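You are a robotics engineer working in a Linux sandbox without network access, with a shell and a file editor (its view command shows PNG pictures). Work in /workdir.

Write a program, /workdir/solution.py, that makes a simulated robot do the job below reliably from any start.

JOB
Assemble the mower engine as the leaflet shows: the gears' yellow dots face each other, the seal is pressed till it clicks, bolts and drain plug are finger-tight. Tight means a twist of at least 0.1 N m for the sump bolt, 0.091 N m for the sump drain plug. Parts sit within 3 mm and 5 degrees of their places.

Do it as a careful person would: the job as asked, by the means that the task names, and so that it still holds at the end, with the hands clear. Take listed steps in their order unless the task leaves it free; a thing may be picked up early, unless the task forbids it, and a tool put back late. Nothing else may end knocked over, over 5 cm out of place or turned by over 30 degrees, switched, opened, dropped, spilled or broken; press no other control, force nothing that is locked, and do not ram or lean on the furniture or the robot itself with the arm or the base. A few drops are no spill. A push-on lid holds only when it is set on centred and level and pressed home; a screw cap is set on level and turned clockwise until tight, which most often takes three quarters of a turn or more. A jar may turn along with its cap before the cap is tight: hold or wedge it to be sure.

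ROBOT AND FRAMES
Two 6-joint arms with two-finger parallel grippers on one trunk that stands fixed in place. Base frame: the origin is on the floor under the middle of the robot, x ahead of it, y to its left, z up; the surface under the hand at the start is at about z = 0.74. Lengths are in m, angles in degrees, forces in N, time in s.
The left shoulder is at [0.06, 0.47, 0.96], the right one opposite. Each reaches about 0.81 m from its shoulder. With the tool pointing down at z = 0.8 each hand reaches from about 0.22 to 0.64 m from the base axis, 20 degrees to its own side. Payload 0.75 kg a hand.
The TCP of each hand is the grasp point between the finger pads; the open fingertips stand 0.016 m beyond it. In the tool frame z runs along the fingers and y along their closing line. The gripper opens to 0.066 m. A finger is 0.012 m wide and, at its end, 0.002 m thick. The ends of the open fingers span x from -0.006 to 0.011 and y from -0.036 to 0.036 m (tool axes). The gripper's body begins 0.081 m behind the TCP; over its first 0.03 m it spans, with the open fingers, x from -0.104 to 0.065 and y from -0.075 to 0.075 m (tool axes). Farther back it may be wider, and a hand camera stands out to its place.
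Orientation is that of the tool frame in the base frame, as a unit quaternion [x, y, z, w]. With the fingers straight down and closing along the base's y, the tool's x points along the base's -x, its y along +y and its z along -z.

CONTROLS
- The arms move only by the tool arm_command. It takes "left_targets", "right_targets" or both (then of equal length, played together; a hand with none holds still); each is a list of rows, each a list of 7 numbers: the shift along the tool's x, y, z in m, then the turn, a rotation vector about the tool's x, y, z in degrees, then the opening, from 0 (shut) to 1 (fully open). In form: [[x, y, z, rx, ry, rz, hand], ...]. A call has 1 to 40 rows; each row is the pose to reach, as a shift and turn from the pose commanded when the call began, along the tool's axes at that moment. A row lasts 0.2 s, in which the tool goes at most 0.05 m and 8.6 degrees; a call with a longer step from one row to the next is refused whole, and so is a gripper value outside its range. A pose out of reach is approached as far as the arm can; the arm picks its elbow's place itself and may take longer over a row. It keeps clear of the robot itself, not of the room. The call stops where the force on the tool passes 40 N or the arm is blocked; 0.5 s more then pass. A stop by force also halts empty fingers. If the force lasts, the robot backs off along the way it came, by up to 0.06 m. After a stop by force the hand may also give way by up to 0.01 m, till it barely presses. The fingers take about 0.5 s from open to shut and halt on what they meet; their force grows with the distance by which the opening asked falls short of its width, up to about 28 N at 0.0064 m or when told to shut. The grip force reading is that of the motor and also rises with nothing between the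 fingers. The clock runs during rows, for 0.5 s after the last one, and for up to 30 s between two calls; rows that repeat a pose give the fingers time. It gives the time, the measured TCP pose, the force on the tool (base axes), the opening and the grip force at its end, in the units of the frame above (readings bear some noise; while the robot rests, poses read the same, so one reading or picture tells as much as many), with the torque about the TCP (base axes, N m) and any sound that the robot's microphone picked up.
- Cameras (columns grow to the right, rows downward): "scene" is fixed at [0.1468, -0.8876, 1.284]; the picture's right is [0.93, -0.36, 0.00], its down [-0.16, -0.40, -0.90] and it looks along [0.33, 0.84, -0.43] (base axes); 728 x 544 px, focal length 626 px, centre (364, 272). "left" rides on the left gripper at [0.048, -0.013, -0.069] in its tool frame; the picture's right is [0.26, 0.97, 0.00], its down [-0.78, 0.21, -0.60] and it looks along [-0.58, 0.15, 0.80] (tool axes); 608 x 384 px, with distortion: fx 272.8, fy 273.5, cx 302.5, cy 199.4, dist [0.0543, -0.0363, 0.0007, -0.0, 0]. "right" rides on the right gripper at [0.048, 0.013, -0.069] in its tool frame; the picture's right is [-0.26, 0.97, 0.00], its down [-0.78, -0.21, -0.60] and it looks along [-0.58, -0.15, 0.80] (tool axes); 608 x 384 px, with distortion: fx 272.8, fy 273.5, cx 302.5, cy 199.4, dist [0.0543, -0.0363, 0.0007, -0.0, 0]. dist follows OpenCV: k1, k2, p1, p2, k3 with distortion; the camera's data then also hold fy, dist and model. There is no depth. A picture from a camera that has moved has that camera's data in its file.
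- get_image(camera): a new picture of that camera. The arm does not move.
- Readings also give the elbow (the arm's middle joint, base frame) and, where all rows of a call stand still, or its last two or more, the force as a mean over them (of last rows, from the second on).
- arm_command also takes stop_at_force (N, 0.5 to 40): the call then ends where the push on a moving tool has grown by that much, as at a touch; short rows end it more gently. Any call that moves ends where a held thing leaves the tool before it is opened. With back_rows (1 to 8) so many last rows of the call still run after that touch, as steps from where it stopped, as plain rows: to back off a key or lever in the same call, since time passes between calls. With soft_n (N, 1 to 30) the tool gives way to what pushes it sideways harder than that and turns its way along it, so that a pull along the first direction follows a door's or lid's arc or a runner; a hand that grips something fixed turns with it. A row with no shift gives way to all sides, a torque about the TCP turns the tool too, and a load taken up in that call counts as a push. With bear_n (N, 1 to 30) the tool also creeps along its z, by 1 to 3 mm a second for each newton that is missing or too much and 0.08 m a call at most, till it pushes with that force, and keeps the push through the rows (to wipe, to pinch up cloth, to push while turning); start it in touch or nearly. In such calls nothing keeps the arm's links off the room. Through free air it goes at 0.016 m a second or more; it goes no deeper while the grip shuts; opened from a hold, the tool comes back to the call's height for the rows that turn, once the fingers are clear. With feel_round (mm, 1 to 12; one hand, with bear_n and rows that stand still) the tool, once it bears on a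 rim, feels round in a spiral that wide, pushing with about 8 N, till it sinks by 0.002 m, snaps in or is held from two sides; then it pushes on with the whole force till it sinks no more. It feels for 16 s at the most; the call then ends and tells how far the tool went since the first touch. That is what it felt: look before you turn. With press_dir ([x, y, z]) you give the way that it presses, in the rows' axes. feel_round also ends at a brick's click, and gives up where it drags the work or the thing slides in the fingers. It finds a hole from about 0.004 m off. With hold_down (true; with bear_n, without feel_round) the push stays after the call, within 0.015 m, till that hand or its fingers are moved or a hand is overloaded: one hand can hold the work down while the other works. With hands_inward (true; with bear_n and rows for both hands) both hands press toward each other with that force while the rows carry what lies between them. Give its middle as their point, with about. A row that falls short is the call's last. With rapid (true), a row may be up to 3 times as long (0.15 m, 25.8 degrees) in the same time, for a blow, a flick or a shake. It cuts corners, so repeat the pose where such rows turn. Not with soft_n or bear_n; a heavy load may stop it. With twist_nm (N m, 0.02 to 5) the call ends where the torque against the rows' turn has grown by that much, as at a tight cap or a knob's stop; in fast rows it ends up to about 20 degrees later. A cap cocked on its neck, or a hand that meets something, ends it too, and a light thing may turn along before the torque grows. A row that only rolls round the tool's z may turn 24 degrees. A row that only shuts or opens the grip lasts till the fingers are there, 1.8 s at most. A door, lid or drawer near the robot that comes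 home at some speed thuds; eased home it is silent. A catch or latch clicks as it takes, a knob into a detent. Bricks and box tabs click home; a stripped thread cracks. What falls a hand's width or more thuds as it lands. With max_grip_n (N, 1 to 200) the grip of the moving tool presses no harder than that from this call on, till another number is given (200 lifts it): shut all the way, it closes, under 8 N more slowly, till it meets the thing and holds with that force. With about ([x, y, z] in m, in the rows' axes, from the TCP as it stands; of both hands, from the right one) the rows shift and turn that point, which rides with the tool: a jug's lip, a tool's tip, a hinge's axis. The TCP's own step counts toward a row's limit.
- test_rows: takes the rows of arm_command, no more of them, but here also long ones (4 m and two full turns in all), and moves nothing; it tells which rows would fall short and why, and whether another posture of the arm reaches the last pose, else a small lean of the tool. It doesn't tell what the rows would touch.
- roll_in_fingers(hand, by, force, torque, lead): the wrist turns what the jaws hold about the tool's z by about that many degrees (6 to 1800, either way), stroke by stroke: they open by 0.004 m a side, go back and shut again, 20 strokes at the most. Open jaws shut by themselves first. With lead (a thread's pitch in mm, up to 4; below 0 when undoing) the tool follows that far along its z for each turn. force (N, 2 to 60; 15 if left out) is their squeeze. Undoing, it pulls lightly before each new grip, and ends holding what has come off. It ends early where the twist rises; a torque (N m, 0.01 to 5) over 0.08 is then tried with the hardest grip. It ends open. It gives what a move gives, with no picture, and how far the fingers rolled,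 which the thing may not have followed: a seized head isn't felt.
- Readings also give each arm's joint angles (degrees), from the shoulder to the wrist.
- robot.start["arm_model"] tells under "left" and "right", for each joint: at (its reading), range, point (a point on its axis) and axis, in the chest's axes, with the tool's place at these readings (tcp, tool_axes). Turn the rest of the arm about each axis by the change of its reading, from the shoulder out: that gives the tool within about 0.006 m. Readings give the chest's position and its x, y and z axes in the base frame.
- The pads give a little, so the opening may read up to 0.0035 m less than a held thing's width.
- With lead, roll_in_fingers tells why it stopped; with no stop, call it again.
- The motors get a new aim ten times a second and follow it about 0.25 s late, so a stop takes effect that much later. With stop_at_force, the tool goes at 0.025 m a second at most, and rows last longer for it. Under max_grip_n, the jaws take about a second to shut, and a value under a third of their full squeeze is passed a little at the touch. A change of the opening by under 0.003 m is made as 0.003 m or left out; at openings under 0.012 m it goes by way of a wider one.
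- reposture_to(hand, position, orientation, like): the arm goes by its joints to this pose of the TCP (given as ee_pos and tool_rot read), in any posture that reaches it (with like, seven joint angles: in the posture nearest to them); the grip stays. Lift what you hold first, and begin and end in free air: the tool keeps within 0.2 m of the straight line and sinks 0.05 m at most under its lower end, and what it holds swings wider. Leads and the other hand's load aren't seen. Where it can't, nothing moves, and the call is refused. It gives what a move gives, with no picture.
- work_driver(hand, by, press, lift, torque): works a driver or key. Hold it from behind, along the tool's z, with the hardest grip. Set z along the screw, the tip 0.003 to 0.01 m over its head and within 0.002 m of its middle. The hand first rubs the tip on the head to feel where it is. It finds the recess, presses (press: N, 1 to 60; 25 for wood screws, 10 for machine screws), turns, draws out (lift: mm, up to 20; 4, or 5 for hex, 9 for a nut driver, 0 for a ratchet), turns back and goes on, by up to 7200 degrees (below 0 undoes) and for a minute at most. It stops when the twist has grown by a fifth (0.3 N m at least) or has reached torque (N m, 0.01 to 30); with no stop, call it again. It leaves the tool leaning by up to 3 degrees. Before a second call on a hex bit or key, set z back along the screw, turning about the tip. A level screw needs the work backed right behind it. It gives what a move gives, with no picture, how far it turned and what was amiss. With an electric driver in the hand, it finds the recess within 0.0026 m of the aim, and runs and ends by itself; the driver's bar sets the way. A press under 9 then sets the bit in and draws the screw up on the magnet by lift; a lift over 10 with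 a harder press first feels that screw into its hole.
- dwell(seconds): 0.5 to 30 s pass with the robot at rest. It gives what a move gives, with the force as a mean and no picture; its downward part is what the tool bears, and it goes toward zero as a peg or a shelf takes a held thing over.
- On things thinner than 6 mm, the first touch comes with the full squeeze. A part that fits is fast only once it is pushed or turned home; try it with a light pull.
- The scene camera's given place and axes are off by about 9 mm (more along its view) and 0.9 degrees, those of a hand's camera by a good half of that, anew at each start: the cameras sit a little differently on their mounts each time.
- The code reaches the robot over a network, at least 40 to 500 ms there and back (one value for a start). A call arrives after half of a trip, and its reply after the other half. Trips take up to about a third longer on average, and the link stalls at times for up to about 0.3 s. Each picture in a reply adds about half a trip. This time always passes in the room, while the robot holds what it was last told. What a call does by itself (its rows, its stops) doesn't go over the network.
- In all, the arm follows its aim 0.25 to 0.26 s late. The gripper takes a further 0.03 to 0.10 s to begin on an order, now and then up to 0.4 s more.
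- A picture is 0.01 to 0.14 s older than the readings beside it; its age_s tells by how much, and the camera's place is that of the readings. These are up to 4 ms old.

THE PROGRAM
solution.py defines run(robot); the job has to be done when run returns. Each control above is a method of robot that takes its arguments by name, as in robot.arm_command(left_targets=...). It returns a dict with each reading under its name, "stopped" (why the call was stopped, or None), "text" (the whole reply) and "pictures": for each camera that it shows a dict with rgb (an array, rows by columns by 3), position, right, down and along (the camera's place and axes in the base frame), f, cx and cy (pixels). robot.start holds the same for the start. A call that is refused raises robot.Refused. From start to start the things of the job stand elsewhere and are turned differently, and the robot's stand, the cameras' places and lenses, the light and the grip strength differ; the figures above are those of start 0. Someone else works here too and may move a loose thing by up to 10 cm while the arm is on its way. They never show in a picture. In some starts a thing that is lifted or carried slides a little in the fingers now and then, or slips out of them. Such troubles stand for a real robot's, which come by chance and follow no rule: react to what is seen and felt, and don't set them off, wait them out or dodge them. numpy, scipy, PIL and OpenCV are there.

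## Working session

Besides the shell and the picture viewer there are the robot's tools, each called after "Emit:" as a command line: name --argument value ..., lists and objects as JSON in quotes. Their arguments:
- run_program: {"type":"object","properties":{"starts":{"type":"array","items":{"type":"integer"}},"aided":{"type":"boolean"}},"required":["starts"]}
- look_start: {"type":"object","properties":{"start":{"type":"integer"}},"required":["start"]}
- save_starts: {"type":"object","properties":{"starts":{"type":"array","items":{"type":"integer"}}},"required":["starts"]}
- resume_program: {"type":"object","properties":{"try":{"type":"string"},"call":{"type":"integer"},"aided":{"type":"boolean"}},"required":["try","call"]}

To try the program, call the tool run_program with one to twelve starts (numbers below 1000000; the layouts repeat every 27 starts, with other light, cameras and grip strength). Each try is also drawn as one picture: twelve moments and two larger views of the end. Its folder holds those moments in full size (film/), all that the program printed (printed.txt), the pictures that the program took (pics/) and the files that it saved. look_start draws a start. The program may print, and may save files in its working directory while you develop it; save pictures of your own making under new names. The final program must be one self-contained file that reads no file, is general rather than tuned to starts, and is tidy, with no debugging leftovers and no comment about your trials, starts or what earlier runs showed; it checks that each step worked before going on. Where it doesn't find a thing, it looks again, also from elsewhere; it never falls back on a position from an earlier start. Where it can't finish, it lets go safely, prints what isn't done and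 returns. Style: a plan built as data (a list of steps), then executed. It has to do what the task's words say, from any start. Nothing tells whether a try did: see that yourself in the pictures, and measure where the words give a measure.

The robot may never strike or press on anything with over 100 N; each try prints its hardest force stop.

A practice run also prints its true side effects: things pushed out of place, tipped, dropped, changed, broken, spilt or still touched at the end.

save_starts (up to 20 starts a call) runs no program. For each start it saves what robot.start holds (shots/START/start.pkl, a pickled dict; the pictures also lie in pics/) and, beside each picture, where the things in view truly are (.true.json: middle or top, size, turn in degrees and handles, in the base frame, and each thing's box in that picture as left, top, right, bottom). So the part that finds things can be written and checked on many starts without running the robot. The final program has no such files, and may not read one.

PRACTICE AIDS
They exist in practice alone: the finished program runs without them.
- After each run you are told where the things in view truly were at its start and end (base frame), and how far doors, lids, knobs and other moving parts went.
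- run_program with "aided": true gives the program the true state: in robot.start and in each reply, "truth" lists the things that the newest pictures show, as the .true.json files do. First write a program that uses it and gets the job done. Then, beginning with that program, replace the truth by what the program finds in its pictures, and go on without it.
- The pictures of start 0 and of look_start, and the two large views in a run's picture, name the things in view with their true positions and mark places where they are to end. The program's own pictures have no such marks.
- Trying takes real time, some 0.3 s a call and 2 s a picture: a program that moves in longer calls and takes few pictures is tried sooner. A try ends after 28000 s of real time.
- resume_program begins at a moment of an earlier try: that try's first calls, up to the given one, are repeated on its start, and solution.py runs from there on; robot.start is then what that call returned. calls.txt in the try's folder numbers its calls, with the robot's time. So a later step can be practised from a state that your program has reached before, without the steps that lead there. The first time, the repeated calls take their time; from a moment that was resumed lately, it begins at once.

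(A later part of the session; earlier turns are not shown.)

```bash
cd /workdir/dev/src; cat h_room.py i_plan.py
```

```text
# ---------------------------------------------------------------------------- room for the hand

def section(x0, x1, y0, y1, z, step, filled=False):
    """Points round a rectangle across the tool, or all over it; in millimetres."""
    xs, ys = (np.linspace(a, b, int((b - a) / step) + 2) for a, b in ((x0, x1), (y0, y1)))
    return [(x, y, z) for x in xs for y in ys if filled or x in (x0, x1) or y in (y0, y1)]


FINGER_DEPTHS, FINGER_SIDES = (-15.5, 45, 81), ((-1.5, -23, -27), (9.5, 21, 21), (0, 5.5, 8), (2.3, 28, 28))
FINGER_SKIN = np.vstack([section(*(np.interp(-z, FINGER_DEPTHS, side) for side in FINGER_SIDES), z, 3 + (15.5 - z) / 8)
                         for z in (15.5, 12.5, 9, 5, 0, -6, -13, -21, -30, -40, -51, -63, -75)]) * MM
BODY_SKIN = np.vstack([section(*sides, 14, filled=True) for sides in (
    (-20, 20, -78, 78, -79), (-38, 32, -78, 78, -92), (40, 58, -28, 28, -77), (67, 67, -28, 28, -88),
    (-106, -60, -28, 28, -97), (-122, -122, -28, 28, -126))] + [section(-48, 48, -48, 48, z, 24) for z in (-140, -170, -200, -230)]) * MM
# The robot's own body reaches to this x, up to this height.
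TRUNK, TRUNK_TOP = 0.168, 0.97


def hand_points(width):
    """Points on the hand at this opening, in the tool's frame."""
    finger = FINGER_SKIN + [0, width / 2, 0]
    return np.vstack([finger, finger * [1, -1, 1], BODY_SKIN])


class Relief:
    """The heights of the things on the bench, grown sideways by several margins."""

    CORNER, SIZE, MARGINS = np.array([0.1, -0.8]), (900, 1600), np.array([0, 1, 2, 3, 5, 8, 12])

    def __init__(self, things):
        heights = np.zeros(self.SIZE, np.float32)
        heights[:round((TRUNK - self.CORNER[0]) / MM) - 6] = TRUNK_TOP
        for thing in things:
            points = carry(thing.T, thing.shape.cloud)
            np.maximum.at(heights, self.cells(points), points[:, 2].astype(np.float32))
        heights = cv2.morphologyEx(heights, cv2.MORPH_CLOSE, np.ones((3, 3)))
        self.maps = np.dstack([cv2.dilate(heights, cv2.getStructuringElement(cv2.MORPH_ELLIPSE, (2 * m + 1,) * 2))
                               for m in self.MARGINS])

    def cells(self, points):
        return tuple(np.clip((points[..., k] - self.CORNER[k]) / MM + 0.5, 0, self.SIZE[k] - 1).astype(int) for k in (0, 1))

    def room(self, poses, points, upright, floor):
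        """For each pose of these points, how near they come to a thing; room above one counts upright times."""
        placed = (points @ np.swapaxes(poses[..., :3, :3], -1, -2) + poses[..., None, :3, 3]).astype(np.float32)
        over = np.maximum(placed[..., 2:] - self.maps[self.cells(placed)], 0)
        room = np.hypot(self.MARGINS.astype(np.float32) * MM, upright * over).min((-1, -2))
        return np.where(placed[..., 2].min(-1) > BENCH + floor, np.minimum(room, 12 * MM), 0)

    def free_spots(self, bench, radius):
        """Places in the middle of the bench that are open for this radius, the most open first."""
        free = np.zeros(self.SIZE, np.uint8)
        cv2.fillConvexPoly(free, cv2.convexHull(np.int32(self.cells(bench)[::-1]).T.copy()), 1)
        places = np.array(list(itertools.product(np.arange(0.26, 0.62, 0.01), np.arange(-0.42, 0.42, 0.01))))
        room = cv2.distanceTransform(free * (self.maps[..., 0] == 0), cv2.DIST_L2, 5)[self.cells(places)] * MM
        spots = []
        for i in np.argsort(-room)[:(room > radius).sum()]:
            if all(norm(places[i] - spot) > 35 * MM for spot in spots):
                spots.append(places[i])
        return spots


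# ---------------------------------------------------------------------------- grips

# How a kind is held: the width between the fingers, how far down its axis the fingertips go and its greatest
# width across the fingers' way (mm), and the tool's pitches to that axis. A kind's first hold seats it. The others,
# at a cost, only move it on the bench: the tool may be rolled, and the thing lie askew till the fingers shut.
Hold = namedtuple('Hold', 'width floor across pitches cost roll askew', defaults=(range(0, 41, 10), 0, 0, 0))
ANY_PITCH = range(0, 141, 10)
HOLDS = {
    'timing gear': [Hold(38, 4, 42)], 'camshaft': [Hold(14, 54, 14, range(0, 71, 10))], 'governor gear': [Hold(43, 1.5, 47)],
    'sleeve': [Hold(12, 9.5, 12, ANY_PITCH)], 'washer': [Hold(35, -0.5, 36)], 'bearing': [Hold(42, 3, 44)],
    'dowel': [Hold(10, 12, 10, ANY_PITCH)], 'gasket': [Hold(17.5, -1.5, 19)], 'cover': [Hold(46, 27, 46)],
    'plug': [Hold(16, 11.2, 18.5, ANY_PITCH)], 'seal': [Hold(35.8, 2.5, 36)], 'pulley': [Hold(52, 4, 54)],
    'bolt': [Hold(13, 40.3, 15, ANY_PITCH), Hold(49, 19.5, 50, (82, 90, 98), 3, 90),
             *(Hold(8, floor, 8 + abs(askew) / 3.5, range(30, 141, 6), (30 - floor) / 8 + (askew / 25) ** 2, 0, askew)
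               for floor in (19, 13, 7, 1) for askew in (0, 18, -18, 35, -35, 50, -50))],
}
BURDENS = {'camshaft': 0.45, 'cover': 0.45}
# A firm grip buckles the gasket and squashes the seal: the fingers shut on them only to this width.
GENTLE = {'gasket': 17 * MM, 'seal': 34 * MM}
# How far apart (mm) the fingertips stand on a part to press it down.
PRESSING = {'timing gear': 27, 'sleeve': 0, 'washer': 27, 'bearing': 27, 'dowel': 0, 'cover': 39, 'seal': 27, 'pulley': 22}
REMEDIES = {'gasket': 'coax', **dict.fromkeys(PRESSING, 'press')}


def awkwardness(arm, tools, rise, relief=None, width=OPEN, burden=0.0):
    """The cost of each of these tool poses, to be come down to from this much higher with the fingers so wide."""
    cost = np.full(len(tools), np.inf)
    slant, skew = np.arccos(np.clip(-tools[:, 2, 2], -1, 1)), np.abs(tools[:, 2, 1])
    some = np.flatnonzero((slant < 56 * DEG) & (skew < 0.7))
    low, high = arm.rough_joints(tools[some]), arm.rough_joints(pose(UP * rise) @ tools[some])
    leeway = np.minimum(arm.chain.leeway(low), arm.chain.leeway(high))
    strain = np.maximum(arm.chain.strain(low, tools[some], burden) - arm.STRENGTH + 0.1, 0)
    off_trunk = (tools[some, 0, :3] @ BODY_SKIN.T).min(1) + tools[some, 0, 3] - TRUNK
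    cost[some] = np.where((leeway > 1.5 * DEG) & (np.abs(low - high).max(-1) < 60 * DEG) & (off_trunk > 0),
                          (np.maximum(15 * DEG - leeway, 0) / (7 * DEG)) ** 2 + 3 * strain + 4 * np.exp(-off_trunk / (8 * MM)), np.inf)
    if relief:
        some = np.isfinite(cost)
        room = relief.room(tools[some], hand_points(width), 3.0, -1.6 * MM - 5 * MM * skew[some])
        cost[some] += np.where(room > 0.5 * MM, 12 * np.exp(-room / (1.5 * MM)) + (12 * MM - room) / (30 * MM), np.inf)
    return cost + (slant / (25 * DEG)) ** 2 + (skew / 0.2) ** 2


def grip_sites(kind):
    """Where and facing which way the fingers may take a kind."""
    if kind != 'gasket':
        return np.array([pose(rotation=rot_z(heading * DEG)) for heading in range(0, 360, 6 if kind in THREADED else 10)])
    band, eyes = Shape(1).line(belt(WALL, 0), 0, 1, 0).edges, np.array(DOWELS_AT + BOLTS_AT)
    band = band[norm(band[:, None, :2] - eyes).argmin(0)]
    return np.array([pose((np.r_[eye, 0] + 0.7 * outward) * MM, rot_z(bearing(along * way)))
                     for eye, along, outward in zip(eyes, band[:, 3:6], band[:, 6:]) for way in (1, -1)])


def fouls(kind, hold, grip):
    """Whether the shutting fingers would meet a wider piece of the thing than the one that they are to hold."""
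    x, y, z = (carry(inverse(squared(grip, hold)), SHAPES[kind].cloud) / MM).T
    back, front, inner = (np.interp(-z, FINGER_DEPTHS, side) for side in FINGER_SIDES[:3])
    between = (x > back - 2.5) & (x < front + 2.5) & (z < 17)
    return sum((side * y - inner).max(initial=0, where=between) for side in (1, -1)) > hold.width + 2


@functools.cache
def grips(kind, hold):
    """The tool's poses in the frame of a thing that it holds so, by pitch and site."""
    sites, table = grip_sites(kind), []
    for pitch in np.union1d(hold.pitches, np.negative(hold.pitches)) * DEG:
        axes = tool_axes(0, pitch)
        pad = np.array([4, 0, 15 - (3 - 5 * abs(np.cos(pitch)) if hold.cost else 4 * abs(np.sin(pitch)))])
        if hold.floor < 0:
            # Only the lower corner of a slanting fingertip gets at the edge of a thin thing.
            pad = pad - [3.5 * np.sign(np.round(axes[2, 0], 3)), 0, 0]
        lowest = ((np.array([(-1, 0, 15), (9, 0, 15), (-4, 0, 7), (10.5, 0, 7)]) - pad) @ axes[2]).min()
        table.append(sites @ pose(UP * (hold.floor - lowest) * MM, axes @ rot_z((hold.roll + hold.askew) * DEG)) @ pose(-pad * MM))
    return np.array([row for row in table if not (hold.cost and fouls(kind, hold, row[0]))])


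def squared(grip, hold):
    """What becomes of a grip once the fingers have shut."""
    return turned(grip, rot(grip[:3, 2] * -hold.askew * DEG), carry(grip, [4 * MM, 0, 0]))


def drawbacks(kind, hold, grips):
    """The cost of grips that slant on a thin thing, take the gasket elsewhere than at a dowel's eye,
    take a hexagon by its corners, or hide a bolt's shank behind its head."""
    if hold.floor < 0:
        elsewhere = norm(grips[..., :2, 3] - feet(kind)[0, :2]) > 20 * MM
        return 12 * (1 + grips[..., 2, 2]) + 15.0 * elsewhere
    if kind not in THREADED or hold.cost:
        return 0.0
    off_flats = wrap(np.arctan2(grips[..., 1, 0], grips[..., 0, 0]), 60 * DEG) / (30 * DEG)
    end_on = np.abs(grips[..., 2, :3] @ unit(np.array([44, 0, -82]))) > np.cos(27 * DEG)
    return 2.0 * off_flats ** 2 if kind == 'plug' else 0.5 * off_flats ** 2 + 5.0 * end_on


def grip_costs(arm, kind, hold, T, rise, relief=None, spare=3 * MM):
    table = grips(kind, hold)
    costs = awkwardness(arm, T @ table.reshape(-1, 4, 4), rise, relief, hold.across * MM + 2 * spare, BURDENS.get(kind, 0))
    return costs.reshape(table.shape[:2]) + hold.cost + drawbacks(kind, hold, table)


# ---------------------------------------------------------------------------- the plan

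# Where a part goes in the engine's frame: its place, and the heights of its foot where it has to find a way in,
# where it is let go and where it ends (all in mm); how hard it may be pushed (N); its turn; what is done to it then.
Step = namedtuple('Step', 'kind at mouths release seat force turn finish', defaults=(0, 0.0, None))
CRANK_END, CRANK_STEP = 146, 120
PLAN = [
    Step('timing gear', (0, 0), [CRANK_END, CRANK_STEP], 61.6, 61.6, 14, bearing(CAM_AT)),
    Step('camshaft', CAM_AT, [39], 27, 27, 8, bearing(CAM_AT) + np.pi),
    Step('governor gear', GOVERNOR_AT, [86.5], 62.8, 62.8),
    Step('sleeve', GOVERNOR_AT, [86.5], 73.5, 73.5),
    Step('washer', (0, 0), [CRANK_END], 122, 75.6),
    Step('bearing', (0, 0), [CRANK_END, CRANK_STEP], 112, 77.6, 8, finish='press'),
    *(Step('dowel', at, [RIM], 64, 62.7, 26, finish='press') for at in DOWELS_AT),
    Step('gasket', (0, 0), [82.7], 81.5, RIM),
    Step('cover', (0, 0), [CRANK_END, 111.5, 88], 73.5, 73.5, 14),
    *(Step('bolt', at, [98.2], 70, 60.3, finish='screw') for at in BOLTS_AT),
    Step('plug', PLUG_AT, [103.8], 104.3, 95.2, finish='screw'),
    Step('seal', (0, 0), [CRANK_END], 122, 108, finish='press'),
    Step('pulley', (0, 0), [CRANK_END], 119.9, 119.9, 20),
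]
HOVER, THREAD, FIRST_TURN = 30 * MM, 1.25 * MM, 40 * DEG
DETOUR, ATTEMPTS = 3.0, 5

Pick = namedtuple('Pick', 'cost arm hold grip')


def cheapest(options):
    return min(options, key=lambda option: option[0])


def clearance(step, height):
    """How far above this height a hand is clear of the engine."""
    return (step.mouths[0] + 12 - height) * MM


class Routes:
    """The ways in which the arms can bring a part to its place."""

    def __init__(self, shop, step, thing):
        self.arms, self.thing, self.kind, self.hold = shop.arms, thing, step.kind, HOLDS[step.kind][0]
        self.relief, self.burden = shop.relief(thing), BURDENS.get(step.kind, 0)
        self.spots = self.relief.free_spots(shop.bench, norm(thing.shape.cloud - thing.shape.cloud.mean(0)).max() + 6 * MM)
        self.goal, self.rise = shop.place_of(step, step.release), clearance(step, step.release)
        self.seats = [grip_costs(arm, self.kind, self.hold, self.goal, self.rise, self.relief, 1.5 * MM) for arm in self.arms]
        if self.kind not in KEYED:
            self.seats = [costs.min(1, keepdims=True) for costs in self.seats]
        self.least = np.min(self.seats) + (0 if 0 in LOOKS[self.kind].leans else 5)

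    def picks(self, T, hold, relief, onward=(0, 0)):
        for arm, then in zip(self.arms, onward):
            costs = grip_costs(arm, self.kind, hold, T, HOVER, relief) + then
            best = np.unravel_index(costs.argmin(), costs.shape)
            yield Pick(costs[best], arm, hold, grips(self.kind, hold)[best])

    def direct(self, T, relief=None):
        return cheapest(self.picks(T, self.hold, relief, self.seats))

    def easiest(self):
        return cheapest(self.picks(self.thing.T, self.hold, self.relief))

    def best_pick(self, detour):
        """The pick that leads straight to the seat, unless a stop on the bench makes all easier."""
        best, easy = self.direct(self.thing.T, self.relief), []
        for hold in HOLDS[self.kind]:
            if cheapest([best, *easy]).cost > hold.cost:
                easy += self.picks(self.thing.T, hold, self.relief)
        for pick in sorted(easy, key=lambda pick: pick.cost)[:3]:
            if pick.cost + detour + self.least < best.cost:
                onward, _ = self.stopover(pick.arm, squared(pick.grip, pick.hold), pick.hold)
                best = cheapest([best, pick._replace(cost=pick.cost + detour + onward)])
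        return best

    def seating(self, arm, grip, hold):
        """The cost of seating the part from this grip, and its pose for that."""
        goals = np.array([spun(self.goal, turn) for turn in np.arange(0, 1 if self.kind in KEYED else 360, 5) * DEG])
        costs = awkwardness(arm, goals @ grip, self.rise, self.relief, (hold.across + 3) * MM, self.burden)
        if self.kind == 'plug':
            costs = np.max([np.roll(costs, turn) for turn in range(round(FIRST_TURN / (5 * DEG)) + 1)], axis=0)
        return cheapest(zip(costs + (drawbacks(self.kind, hold, grip) if hold == self.hold else np.inf), goals))

    def stopover(self, arm, grip, hold):
        """The cost of going on from this grip by way of a place on the bench, and the part's pose there."""
        turns, lying = [rot_z(turn) for turn in np.arange(0, 360, 15) * DEG], lean(self.thing.T) > 70 * DEG
        rests = turns * (0 in LOOKS[self.kind].leans) + [R @ self.thing.T[:3, :3] for R in turns if lying]
        rests = [set_on_bench(self.thing.at(pose(rotation=R))).T for R in rests]
        guesses = []
        for spot in self.spots:
            poses = pose([*spot, 0]) @ rests
            costs = awkwardness(arm, poses @ grip, HOVER, burden=self.burden)
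            some = np.argsort(costs)[:min(np.isfinite(costs).sum(), 12 if lying or self.kind in KEYED else 1)]
            guesses += [(costs[i] + self.direct(poses[i]).cost, poses[i]) for i in some]
        best = np.inf, None
        for guess, T in sorted(guesses, key=lambda guess: guess[0]):
            if guess < best[0] - 0.7:
                down = awkwardness(arm, T[None] @ grip, HOVER, self.relief, (hold.across + 6) * MM, self.burden)[0]
                best = cheapest([best, (down + self.direct(T, self.relief).cost, T)])
        return best
```

```bash
cd /workdir/dev/src; sed -n 1,330p j_shop.py
```

```text
# ---------------------------------------------------------------------------- the work

PAD, TIP = np.array([4, 0, 13]) * MM, np.array([4, 0, 15]) * MM
SEEN, PLAIN, FLUSH = 0.62, 0.85, 2 * MM


def slacks(sideways, height, tilt, spin):
    """Weights for a nudge, from how much is allowed in mm and degrees."""
    return np.diag(1 / np.r_[np.array([sideways, sideways, height]) * MM, np.array([tilt, tilt, spin]) * DEG])


class Load:
    """A thing in the fingers."""

    def __init__(self, arm, thing, hold, grip):
        self.arm, self.thing, self.hold, self.origin = arm, thing, hold, thing.T
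        self.score = self.usual = 1.2
        inside = inverse(arm.tool) @ thing.T
        pinched = carry(inside, carry(grip, PAD))
        if not hold.roll:
            inside = turned(inside, righting(inside[:3, 2], unit(inside[:3, 2] * [1, 0, 1])), pinched)
        if thing.kind in THREADED:
            inside = spun(inside, wrap(bearing(inside[1, :2]) - 90 * DEG, 60 * DEG))
        self.inside = shifted(inside, [0, -pinched[1], 0])

    @property
    def T(self):
        return self.arm.tool @ self.inside

    @property
    def grip(self):
        return inverse(self.inside)

    @property
    def lost(self):
        return self.score < 0.5 or self.arm.width < (0.75 * self.hold.width - 1.5) * MM

    def tool_for(self, T):
        return T @ self.grip

    def measure(self, others, doubt=0.93):
        """Looks how the thing lies in the fingers; under this share of its usual score, also whether it has slid or swung."""
        view = self.arm.look()
        axes, pinch, own = view.tool[:3, :3], carry(view.tool, PAD), self.T[:3, 2]

        def merit(fit):
            """The farther off a fit is, the better it has to be."""
            moved = norm(self.thing.at(fit[1]).points(50) - self.thing.at(self.T).points(50)).mean()
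            return fit[0] - min(moved / (16 * MM), 0.27)

        def drawn(T):
            thing, lever = self.thing.at(T), T[:3, 3] - pinch
            likely = np.vstack([freedom((0.7, 0.3, 0.7), (2 if thing.kind == 'gasket' else 0.5, 2, 0), axes, lever),
                                np.r_[np.cross(own, lever), own] * DEG])
            thing.T = refine(T, sightings(thing, [view], others, 8 * MM), likely, (5, 3, 2, 1.5, 1.5))
            return rate(thing, sightings(thing, [view], others), others), thing.T

        score, T = drawn(self.T)
        if score < doubt * self.usual:
            sights = sightings(self.thing.at(self.T), [view], others, 25 * MM)
            swings = [axes[:, 1] * a for a in range(-32, 33, 4)]
            if self.thing.kind == 'gasket':
                swings += [axis * a for axis in (own, axes[:, 0]) for a in range(-12, 13, 2)]
            slides = np.array([np.r_[axes @ [x, 0, z], 0, 0, 0] for x in range(-9, 10) for z in range(-10, 11)]) * MM
            guesses = [search([turned(self.T, rot(swing * DEG), pinch)], sights, slides, 1.5 * MM) for swing in swings]
            fits = [drawn(drawn(guess)[1]) for guess, _ in sorted(guesses, key=lambda guess: -guess[1])[:5]]
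            other = max(fits, key=lambda fit: fit[0])  #dev
            note('slid?', score, other[0], gap(self.inside, inverse(view.tool) @ other[1]) / SCALE) if other[0] > score + 0.1 else 0  #dev
            score, T = max([(score, T), *fits], key=merit)
        note('measure', self.thing.kind, gap(self.inside, inverse(view.tool) @ T) / SCALE, score, self.arm.width / MM, view=view, things=[self.thing.at(T), self.thing.at(self.T)])  #dev
        self.score, self.usual = score, max(score, self.usual)
        if score > 0.5:
            self.inside = inverse(view.tool) @ T

    def check(self, others):
        self.measure(others)
        if self.lost:
            raise Trouble('the %s is not in the fingers' % self.thing.kind)


class Shop:
    """The two arms and what is known of the things on the bench."""

    def __init__(self, robot):
        self.robot = robot
        self.arms = [Arm(robot, hand) for hand in ('left', 'right')]
        self.things, self.mounted, self.bench, self.surveys = [], [], None, 0
        self.busy, self.load = None, None

    @property
    def loose(self):
        return [thing for thing in self.things if thing.kind not in FIXTURES and thing not in self.mounted]

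    def others(self, without):
        return [thing for thing in self.things if thing is not without]

    def relief(self, without=None):
        return Relief(self.others(without))

    def place_of(self, step, height):
        for thing in self.things:
            if thing.kind == 'crankcase':
                return thing.T @ pose(np.r_[step.at, height] * MM, rot_z(step.turn))
        raise Trouble('the crankcase is not to be seen')

    # ------------------------------------------------------------------------ getting about

    def move(self, arm, goal, opening=None):
        """Brings an arm to these readings by a way that is clear of everything, and sets the fingers once it is up."""
        load, opening = self.load if self.load and self.load.arm is arm else None, arm.opening if opening is None else opening
        relief, points = self.relief(load and load.thing), hand_points(max(arm.width, opening))
        if load:
            points = np.vstack([points, load.thing.at(load.inside).points(400)])

        def room(way):
            return relief.room(np.array([arm.tool_pose(q) for q in way]), points, 0.6, 12 * MM)

        def across(i, j, arch):
            t = np.linspace(0, 1, int(np.abs((up[i] - down[j]) * [3, 3, 2, 1, 1, 0.7]).sum() / (5 * DEG)) + 3)[:, None]
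            return up[i] + (down[j] - up[i]) * t - np.sin(np.pi * t) * SHOULDER * arch * 5 * DEG

        if arm is not self.busy:
            # A stop of the other arm may have reset this one's commanded pose.
            self.busy, arm.sure = arm, False
        arm.resume()
        if load and arm.strained:
            self.draw_in()
        up, down = arm.ladder(arm.q), arm.ladder(goal)
        rungs = [range(room(ladder).argmax(), len(ladder), 2) for ladder in (up, down)]
        best = -1.0, None
        for choice in sorted(itertools.product(*rungs, (0, 1, 2, 4)), key=lambda c: c[0] + c[1] + 2.5 * c[2]):
            best = max(best, (room(across(*choice)).min(), choice))
            if best[0] > 11 * MM:
                break
        note('move', arm.hand, best) if best[0] < 11 * MM else 0  #dev
        if best[0] < 2 * MM:
            raise Trouble('there is no clear way for the %s arm' % arm.hand)
        i, j, _ = best[1]
        rising, over, sinking = (arm.paced(way, pace) if len(way) > 1 else []
                                 for way, pace in ((up[:i + 1], 0.55), (across(*best[1]), 1.0), (down[j::-1], 0.55)))
        onward = over + sinking + [goal]
        for path, fingers in [(rising, arm.opening), (onward, opening)] if rising and opening > arm.opening else [(rising + onward, opening)]:
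            if not arm.follow(path, opening=fingers):
                raise Trouble('the %s arm was stopped on its way' % arm.hand)

    def draw_in(self):
        """Hauls the load toward the shoulder, high enough to pass over what is in the way."""
        arm, relief = self.load.arm, self.relief(self.load.thing)
        inward, points = unit((arm.chain.shoulder - arm.tool[:3, 3]) * [1, 1, 0]), self.load.thing.at(self.load.inside).points()
        for rise in np.arange(30, 150, 10) * MM:
            way = np.array([shifted(arm.tool, UP * rise + inward * step * MM) for step in range(-10, 120, 10)])
            if relief.room(way, points, 0.6, 12 * MM).min() > 11 * MM:
                break
        arm.haul(shifted(arm.tool, UP * rise))

    def travel(self, arm, T, opening=None):
        """Brings a tool to a pose, with the other arm out of the way."""
        goal = arm.joints_for(T)
        if goal is None:
            raise Trouble('the %s arm does not reach' % arm.hand)
        self.park([other for other in self.arms if other is not arm])
        self.move(arm, goal, opening)

    def stand_over(self, point, tip, opening, rise, without=None, swing=0.0, shunned=()):
        """Brings a point of a hand over a point, as upright as it reaches; returns the arm and its pose down there."""
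        relief, options = self.relief(without), []
        for arm in self.arms:
            outward = bearing(point - arm.chain.shoulder)
            for slant, turn in [(0, turn) for turn in range(-150, 151, 15)] + [(slant, 0) for slant in range(2, 31, 2)]:
                tool = pose(point, tool_axes(outward + turn * DEG, slant * DEG)) @ pose(-tip)
                sweep = np.array([spun(tool, angle) for angle in (-swing, 0, swing)])
                cost = awkwardness(arm, sweep, rise, relief, opening).max() + slant / 4 + abs(turn) / 90
                cost += sum(12 * np.exp(-norm(carry(tool, arm.mount[:3, 3]) - view.eye) / (60 * MM)) for view in shunned)
                options.append((cost + 0.5 * (arm is not self.busy), arm, tool))
        cost, arm, tool = cheapest(options)
        note('stand', arm.hand, cost, float(np.arccos(-tool[2, 2]) / DEG))  #dev
        if not np.isfinite(cost):
            raise Trouble('no hand reaches the engine')
        self.travel(arm, shifted(tool, UP * rise), opening)
        return arm, tool

    def park(self, arms):
        for arm in sorted(arms, key=lambda arm: -arm.side * arm.tool[1, 3]):
            if np.abs(arm.q - station(arm, *PARK))[:5].max() > 5 * DEG:
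                self.move(arm, station(arm, *PARK))

    # ------------------------------------------------------------------------ looking

    def survey(self):
        """Pictures of the whole bench from both hands, each time from other places."""
        aside = np.array([3, 0, 0, 0, 0, 12]) * DEG * (0, 1, -1, 2, -2)[self.surveys % 5]
        views, self.surveys = [], self.surveys + 1
        self.park(self.arms)
        for arm in self.arms:
            for place in SURVEY:
                self.move(arm, np.clip(station(arm, *place) + aside, Chain.LOW, Chain.HIGH), OPEN)
                views.append(arm.look())
            self.park([arm])
        return views

    def get_ready(self):
        views = self.survey()
        while calibrate(self.arms, views) < 20:
            if self.surveys == 3:
                raise Trouble('the grain of the bench does not show')
            views += self.survey()
        for arm in self.arms:
            find_fingertips(arm, views)
        self.things, self.bench = find_all(views, EVERYTHING, [])
        keep(self, views)  #dev

    def take_stock(self):
        """Looks the bench over again, and seeks the things that are not where they were."""
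        views = self.survey()
        for thing in self.loose:
            seen = fit(thing, views, self.things)
            note('stock', thing.kind, thing.middle, seen.score) if seen.score < 0.9 else 0  #dev
            if seen.score > 0.8:
                thing.T = seen.T
            else:
                self.things.remove(thing)
        missing = Counter(EVERYTHING) - Counter(thing.kind for thing in self.things)
        found = find_all(views, list(missing.elements()), self.things, self.bench)[0]
        note('found', *[(t.kind, t.middle / MM, float(lean(t.T) / DEG), t.score) for t in found])  #dev
        self.things += found
        keep(self, views)  #dev

    def recognise(self, arm, thing):
        """Looks whether a thing is still about where it was, and notes more exactly where."""
        view = arm.look()
        seen = fit(thing, [view], self.things, 3 * MM, respin=False)
        if seen.score < 0.85:
            other = fit(thing, [view], self.things, 12 * MM)
            seen = other if other.score > seen.score + 0.1 else seen
        note('recognise', thing.kind, gap(thing.T, seen.T) / SCALE, seen.score, view=view, things=[seen])  #dev
        if seen.score < SEEN:
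            raise Trouble('the %s is not where it was' % thing.kind)
        thing.T = seen.T

    def gauge(self, step, thing):
        """Looks how high a part stands over its seat; from elsewhere too, if that is not plain to see."""
        seat, others, views = self.place_of(step, step.seat), self.others(thing), []
        there = thing.at(spun(seat, bearing((inverse(seat) @ thing.T)[:, 0])))
        ahead = np.array([-0.6, 0, 0.8]) * max(65 * MM, 1.3 * thing.radius)
        for attempt in range(3):
            if attempt or step.kind in BROAD:
                self.stand_over(there.middle, ahead, OPEN, 0.0, shunned=views)
            views.append(self.busy.look())
            seen = fit_on_axis(there, views, others, max(step.release - step.seat, 24) * MM)
            proud = (carry(seen.T, feet(step.kind))[:, 2] - seat[2, 3]).max()
            note('gauge', thing.kind, gap(seat, seen.T) / SCALE, proud / MM, seen.score, view=views[-1], things=[seen])  #dev
            if seen.score > PLAIN and (attempt or not FLUSH < proud < 2 * FLUSH):
                break
        if seen.score < (0.8 if step.kind in BROAD else SEEN):
            self.mounted.remove(thing)
            raise Trouble('the %s does not show in its place' % step.kind)
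        thing.T = seen.T
        return proud

    # ------------------------------------------------------------------------ handling

    def close_on(self, thing, pick):
        """From right above, goes down to a thing and grips it."""
        arm, tool = pick.arm, thing.T @ pick.grip
        near = shifted(tool, UP * np.clip(thing.points()[:, 2].max() - carry(tool, PAD)[2] + 5 * MM, 8 * MM, 22 * MM))
        arm.glide(near)
        arm.settle(near, carry(near, PAD), slacks(1, 1.5, 1.5, 1.5), 5)
        if pick.hold.floor < 0:
            # A thin thing may need the fingertips right on the bench, but they must not drag there.
            arm.poise(tool, carry(tool, PAD), slacks(0.8, 1.2, 1, 1))
            arm.dip(arm.tool[2, 3] - tool[2, 3] + 0.7 * MM)
            note('touch', gap(arm.tool, tool) / SCALE, arm.force)  #dev
            arm.relax()
        else:
            arm.glide(tool, 0.03)
            arm.settle(tool, carry(tool, PAD), slacks(1, 0.7, 1.5, 1.5), 6)
        note('at grip', gap(arm.tool, tool) / SCALE)  #dev
        self.recognise(arm, thing)
        if norm(carry(thing.T @ pick.grip, PAD) - carry(tool, PAD)) > 4 * MM:
            raise Trouble('the %s has moved under the fingers' % thing.kind)
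        if thing.kind in GENTLE:
            arm.pinch(GENTLE[thing.kind])
        else:
            arm.grip(0.0)
        arm.burden = BURDENS.get(thing.kind, 0.0)
        self.load = Load(arm, thing, pick.hold, squared(pick.grip, pick.hold))
        note('shut', arm.width / MM, arm.reply[arm.hand + '_finger_force'], gap(inverse(pick.grip), self.load.inside) / SCALE)  #dev

    def take(self, thing, pick):
        arm, relief = pick.arm, self.relief(thing)
        widths = np.minimum(pick.hold.across * MM + np.array([12, 9, 6]) * MM, OPEN)
        _, opening = cheapest((awkwardness(arm, thing.T @ pick.grip[None], HOVER, relief, w)[0] - w / (8 * MM), w) for w in widths)
        self.travel(arm, shifted(thing.T @ pick.grip, UP * HOVER), opening)
        self.recognise(arm, thing)
        self.close_on(thing, pick)
        if arm.strained:
            self.draw_in()
        else:
            arm.lift(HOVER)
        self.load.check(self.others(thing))

    def let_go(self, rise):
        load, arm = self.load, self.load.arm
        arm.relax()
        load.thing.T, self.load, arm.burden = load.T, None, 0.0
        arm.grip(min(max(load.hold.across * MM, arm.width) + 5 * MM, OPEN))
        arm.lift(rise)

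    def put_down(self, T):
        load, arm = self.load, self.load.arm
        self.travel(arm, shifted(load.tool_for(T), UP * HOVER))
        load.measure(self.others(load.thing))
        arm.glide(shifted(load.tool_for(T), UP * 6 * MM))
        arm.settle(shifted(load.tool_for(T), UP * 6 * MM), T[:3, 3], slacks(1.5, 2, 1, 3), 3)
        arm.glide(shifted(load.tool_for(T), UP * -1 * MM), 0.02, free=False)
        note('down', gap(load.T, T) / SCALE)  #dev
        self.let_go(HOVER)
        load.thing.T = pose([*load.thing.T[:2, 3], T[2, 3]], T[:3, :3])

    def lay_aside(self):
        """Sets the load down on a free place, or else where it came from."""
        load = self.load
        routes = Routes(self, next(step for step in PLAN if step.kind == load.thing.kind), load.thing)
        spot = None if load.thing.kind in BROAD else routes.stopover(load.arm, load.grip, load.hold)[1]
        self.put_down(load.origin if spot is None else spot)

    def uncover(self, thing):
        """Lays aside what lies on a thing."""
```

```bash
cd /workdir/dev/src; sed -n 330,581p j_shop.py
```

```text
        """Lays aside what lies on a thing."""
        for other in self.loose:
            resting = other.at(shifted(other.T, -UP * 2 * MM))
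            if other.middle[2] > thing.middle[2] + MM and overlap(thing, [resting]) > 0.1:
                self.take(other, Routes(self, next(step for step in PLAN if step.kind == other.kind), other).easiest())
                self.lay_aside()
                self.recognise(self.busy, other)

    def bring(self, routes, detour):
        """Carries the load over its place and returns its pose for letting go; or sets it down for a better grip."""
        load, arm = self.load, self.load.arm
        for _ in range(4):
            grip = load.grip
            cost, goal = routes.seating(arm, grip, load.hold)
            onward, spot = routes.stopover(arm, grip, load.hold) if cost > routes.least + detour else (np.inf, None)
            if onward + detour < cost:
                self.put_down(spot)
                return self.recognise(arm, load.thing)
            if not np.isfinite(cost):
                break
            self.travel(arm, shifted(load.tool_for(goal), UP * routes.rise))
            load.check(self.others(load.thing))
            if norm(gap(grip, load.grip)[3:]) < 3 * DEG:
                return goal
        raise Trouble('the %s lies badly in the fingers' % load.thing.kind)

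    def fetch(self, step):
        """Brings a part for this step over its place; returns its pose for letting go."""
        parts = [thing for thing in self.loose if thing.kind == step.kind]
        if not parts:
            raise Trouble('the %s is not to be seen' % step.kind)
        for thing in parts:
            self.uncover(thing)
        for detour in DETOUR * np.array([1, 4, 8, 100]):
            options = [Routes(self, step, thing) for thing in parts]
            pick, routes = min(((routes.best_pick(detour), routes) for routes in options), key=lambda option: option[0].cost)
            note('pick', step.kind, pick.arm.hand, pick.cost, pick.hold, float(np.arccos(-(routes.thing.T @ pick.grip)[2, 2]) / DEG))  #dev
            if not np.isfinite(pick.cost):
                break
            self.take(routes.thing, pick)
            goal, parts = self.bring(routes, detour), [routes.thing]
            if goal is not None:
                return goal
        raise Trouble('no hand can bring the %s to its place' % step.kind)

    # ------------------------------------------------------------------------ fitting

    def mount(self, step):
        goal = self.fetch(step)
        Insertion(self, step, goal).run()
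        self.mounted.append(self.load.thing)
        self.let_go(max(HOVER, clearance(step, step.release)))

    def screw(self, step, thing, proud):
        """Turns a hexagon clockwise, stroke by stroke, till the wrist twice in a row feels it tight."""
        hold, seat, tip = HOLDS[step.kind][0], self.place_of(step, step.seat), np.array([0, 0, 11 * MM])
        opening = (hold.across + 7) * MM
        arm, home = self.stand_over(carry(seat, UP * (hold.floor + 5.5) * MM), tip, opening, HOVER + proud, thing, 60 * DEG)
        stroke = (120 if home[2, 2] < -np.cos(7 * DEG) else 60) * DEG
        arm.glide(spun(shifted(home, UP * (proud + 14 * MM)), -stroke / 2))
        tight = 0
        for count in range(int(10 * 360 * DEG / stroke)):
            tool = spun(shifted(home, UP * max(proud - THREAD * count * stroke / (360 * DEG), 0)), -stroke / 2)
            if count == 0 or not arm.sure:
                arm.glide(tool, 0.03)
            arm.settle(tool, carry(tool, tip), slacks(1.6, 1.5, 4, 4), 3)
            before = arm.q[5]  #dev
            tight = 0 if arm.roll(stroke, 0.0, twist_nm=0.15) else tight + 1
            gripped = 0.75 * hold.width < arm.width / MM < hold.across + 1
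            note('stroke', count, (arm.q[5] - before) / DEG, arm.width / MM, gap(arm.tool, tool)[:3] / MM, arm.force) if tight or not gripped or count % 8 == 0 else 0  #dev
            if tight:
                arm.grip(opening)
            else:
                arm.roll(-stroke, opening)
            if tight == 2 or not gripped:
                break
        arm.glide(shifted(home, UP * HOVER))
        if tight < 2 or not gripped:
            raise Trouble('the %s does not get tight' % step.kind)

    def touch(self, point, proud, opening, rise, thing):
        """Sets the fingertips on a thing that is so much higher than a point; returns the arm and its pose at the point."""
        arm, tool = self.stand_over(point, TIP, opening, rise, thing)
        # Of slanting fingertips only one corner bears.
        tool = tool @ pose([-5 * MM * np.tanh(np.arccos(min(-tool[2, 2], 1)) / (3 * DEG)), 0, 0])
        arm.settle(shifted(tool, UP * rise), point + UP * rise, slacks(1, 2, 1, 3), 4)
        arm.poise(shifted(tool, UP * proud), point + UP * proud, slacks(0.7, 1.5, 1, 3), 6 * MM)
        arm.dip(arm.tool[2, 3] - tool[2, 3] - proud + 2 * MM)
        note('touched', gap(tool, arm.tool) / SCALE, arm.force)  #dev
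        return arm, tool

    def press(self, step, thing, proud):
        """Presses a part home with the fingertips."""
        top = carry(self.place_of(step, step.seat), UP * thing.shape.high[2])
        rise = max(HOVER, proud + 14 * MM, clearance(step, step.seat + thing.shape.high[2] / MM))
        arm, home = self.touch(top, max(proud, 0), PRESSING[step.kind] * MM, rise, thing)
        arm.shove(shifted(home, -UP * 3 * MM), 26 if step.finish else 14)
        note('pressed', gap(home, arm.tool) / SCALE, arm.force)  #dev
        arm.relax()
        arm.glide(shifted(home, UP * rise))

    def coax(self, step, thing, proud):
        """Slides the gasket about under a fingertip, till an eye that rests on its dowel drops over it."""
        eyes, pins = (carry(T, feet(step.kind)) for T in (thing.T, self.place_of(step, step.seat)))
        k = max((0, 1), key=lambda k: (eyes[k, 2] > pins[k, 2] + proud / 2, -norm((eyes[k] - pins[k])[:2])))
        arm, tool = self.touch(eyes[k] + unit(eyes[1 - k] - eyes[k]) * 8.5 * MM + UP * thing.shape.high[2], 0.0, 0.0, HOVER, thing)
        way = (pins[k] - eyes[k]) * [1, 1, 0] - UP * 4 * MM
        ring = [way + level(turn) * min(0.6 + turn / 5, 2.5) * MM for turn in np.arange(0, 15, 0.6)]
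        arm.follow(arm.readings([shifted(tool, by) for by in [way * t - UP * 4 * MM * (1 - t) for t in eased(8)] + ring]), free=False)
        note('coaxed', k, way / MM, gap(tool, arm.tool) / SCALE, arm.force)  #dev
        arm.glide(shifted(tool, way + UP * HOVER))

    def secure(self, step, thing):
        """Finishes a part that has been set in; says whether it is home, or has to be set in anew."""
        flush = FLUSH * (1.75 if step.kind in (*THREADED, 'gasket') else 1.25)
        proud, remedy = self.gauge(step, thing), step.finish or REMEDIES.get(step.kind)
        for count in range(5 if step.kind == 'gasket' else 2):
            if remedy and (proud > flush or (step.finish and not count)):
                getattr(self, remedy)(step, thing, proud)
                proud = self.gauge(step, thing)
        seat = self.place_of(step, step.seat)
        spin = bearing((inverse(seat) @ thing.T)[:, 0])
        if proud < flush and (abs(spin) < 3 * DEG or step.kind not in KEYED):
            thing.T = spun(seat, spin)
            return True
        if step.finish:
            raise Trouble('the %s does not go home' % step.kind)
        return False

    # ------------------------------------------------------------------------ the job

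    def free_hands(self):
        """Sets down what a hand may still hold."""
        if self.load:
            self.load.measure(self.others(self.load.thing))
            if self.load.arm.width > 2 * MM and not (self.load.lost and self.load.thing.kind in GENTLE):
                self.lay_aside()
        self.load = None
        for arm in self.arms:
            arm.burden = 0.0

    def carry_out(self, number, step):
        troubled = False
        for _ in range(ATTEMPTS):
            try:
                self.free_hands()
                if len(self.mounted) == number:
                    if troubled:
                        self.take_stock()
                    self.mount(step)
                if self.secure(step, self.mounted[number]):
                    return
                note('AGAIN')  #dev
                self.mounted.pop()
                troubled = False
            except Trouble as trouble:
                note('TROUBLE', trouble)  #dev
                print('Trouble: %s.' % trouble)
                troubled = True
        raise Trouble('the %s could not be fitted' % step.kind)


class Insertion:
    """Leads the load down its axis to the pose for letting go."""

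    def __init__(self, shop, step, goal):
        self.load, self.arm, self.others = shop.load, shop.load.arm, shop.others(shop.load.thing)
        self.step, self.goal, self.feet = step, goal, feet(step.kind)
        self.slack = slacks(0.5, 1.2, *((0.5, 0.25) if step.kind in BROAD else (1, 1 if step.kind in KEYED else 4)))

    def part_at(self, height):
        return shifted(self.goal, UP * (height - self.step.release) * MM)

    def tool_at(self, height):
        return self.load.tool_for(self.part_at(height))

    @property
    def height(self):
        return (carry(self.load.T, self.feet)[:, 2].max() - self.goal[2, 3]) / MM + self.step.release

    @property
    def astray(self):
        return norm((carry(self.load.T, self.feet) - carry(self.goal, self.feet))[:, :2]).max() > 3 * MM

    def lower(self, mouth, aside):
        """Aims at a mouth, or so much beside it, and dips the part in."""
        part = shifted(self.part_at(mouth), aside)
        self.arm.poise(self.load.tool_for(part), carry(part, self.feet.mean(0)), self.slack)
        note('over mouth', gap(self.load.T, part) / SCALE)  #dev
        self.arm.dip((self.height - max(mouth - 8, self.step.release - 2.5)) * MM)
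        note('dipped', self.height - mouth, gap(self.load.T, self.part_at(self.height)) / SCALE, self.arm.force)  #dev

    def enters(self, mouth, attempt):
        """Tries a mouth, each time a little elsewhere; says whether the part is in it."""
        arm, step = self.arm, self.step
        if attempt:
            arm.glide(shifted(arm.tool, UP * max(mouth + 5 - self.height, 1) * MM), 0.03)
            if step.kind in SLIM:
                self.load.check(self.others)
        self.lower(mouth, level(attempt * 137.5 * DEG) * np.sqrt(max(attempt - 1, 0)) * 0.6 * MM)
        inside = max(mouth - 4, step.release + 2)
        arm.shove(self.tool_at(inside - 0.5), min(step.force, 14 + 6 * attempt))
        # The edges of a hole are easily taken for those of a slim part in it.
        self.load.measure(self.others, 0.4 if step.kind in SLIM and not self.astray else 0.93)
        return self.height < inside and not self.astray and (step.kind != 'plug' or self.caught())

    def caught(self):
        """The plug has nothing to guide it, so it gets its first turn here; then it has to withstand a light pull."""
        arm, part = self.arm, self.part_at(self.height - 2.5)
        arm.follow(arm.readings([self.load.tool_for(spun(part, -FIRST_TURN * t)) for t in eased(10)]), free=False)
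        before = self.height
        arm.glide(shifted(arm.tool, UP * 6 * MM), 0.02, free=False)
        note('pulled', self.height - before, self.arm.force)  #dev
        return self.height < before + 2

    def run(self):
        arm, step = self.arm, self.step
        if step.kind == 'gasket':
            # It would buckle if it were pushed or pulled on its dowels in the grip.
            arm.glide(self.tool_at(step.mouths[0] + 8))
            self.load.check(self.others)
            return self.lower(step.mouths[0], 0)
        for mouth in step.mouths:
            if not any(self.enters(mouth, attempt) or self.load.lost for attempt in range(8)):
                raise Trouble('the %s does not go in' % step.kind)
            if self.load.lost:
                return
        if self.height > step.release + 1.5 and step.kind != 'plug':
            arm.glide(self.tool_at(step.release - 3 * (step.release == step.seat)), 0.03, free=False)
            if step.release > CRANK_STEP:
                arm.settle(self.tool_at(step.release), self.goal[:3, 3], self.slack, 4)
            arm.shove(self.tool_at(step.release + 1.5), step.force)
        if step.kind == 'dowel':
            # It keeps the lean that it is left with.
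            arm.settle(self.tool_at(self.height), carry(self.tool_at(self.height), PAD), slacks(0.6, 3, 3, 5), 4)
        note('seated', self.height - step.release, gap(self.load.T, self.part_at(self.height)) / SCALE, arm.force)  #dev


def run(robot):
    shop, done = Shop(robot), 0
    try:
        shop.get_ready()
        for number, step in enumerate(PLAN):
            shop.carry_out(number, step)
            done += 1
    except (Trouble, robot.Refused) as trouble:
        print('Stopped, as %s. Not done: %s.' % (trouble, ', '.join(step.kind for step in PLAN[done:])))
    for tidy in (shop.free_hands, lambda: shop.park(shop.arms)):
        try:
            tidy()
        except (Trouble, robot.Refused) as trouble:
            print('The hands may not be clear, as %s.' % trouble)
```

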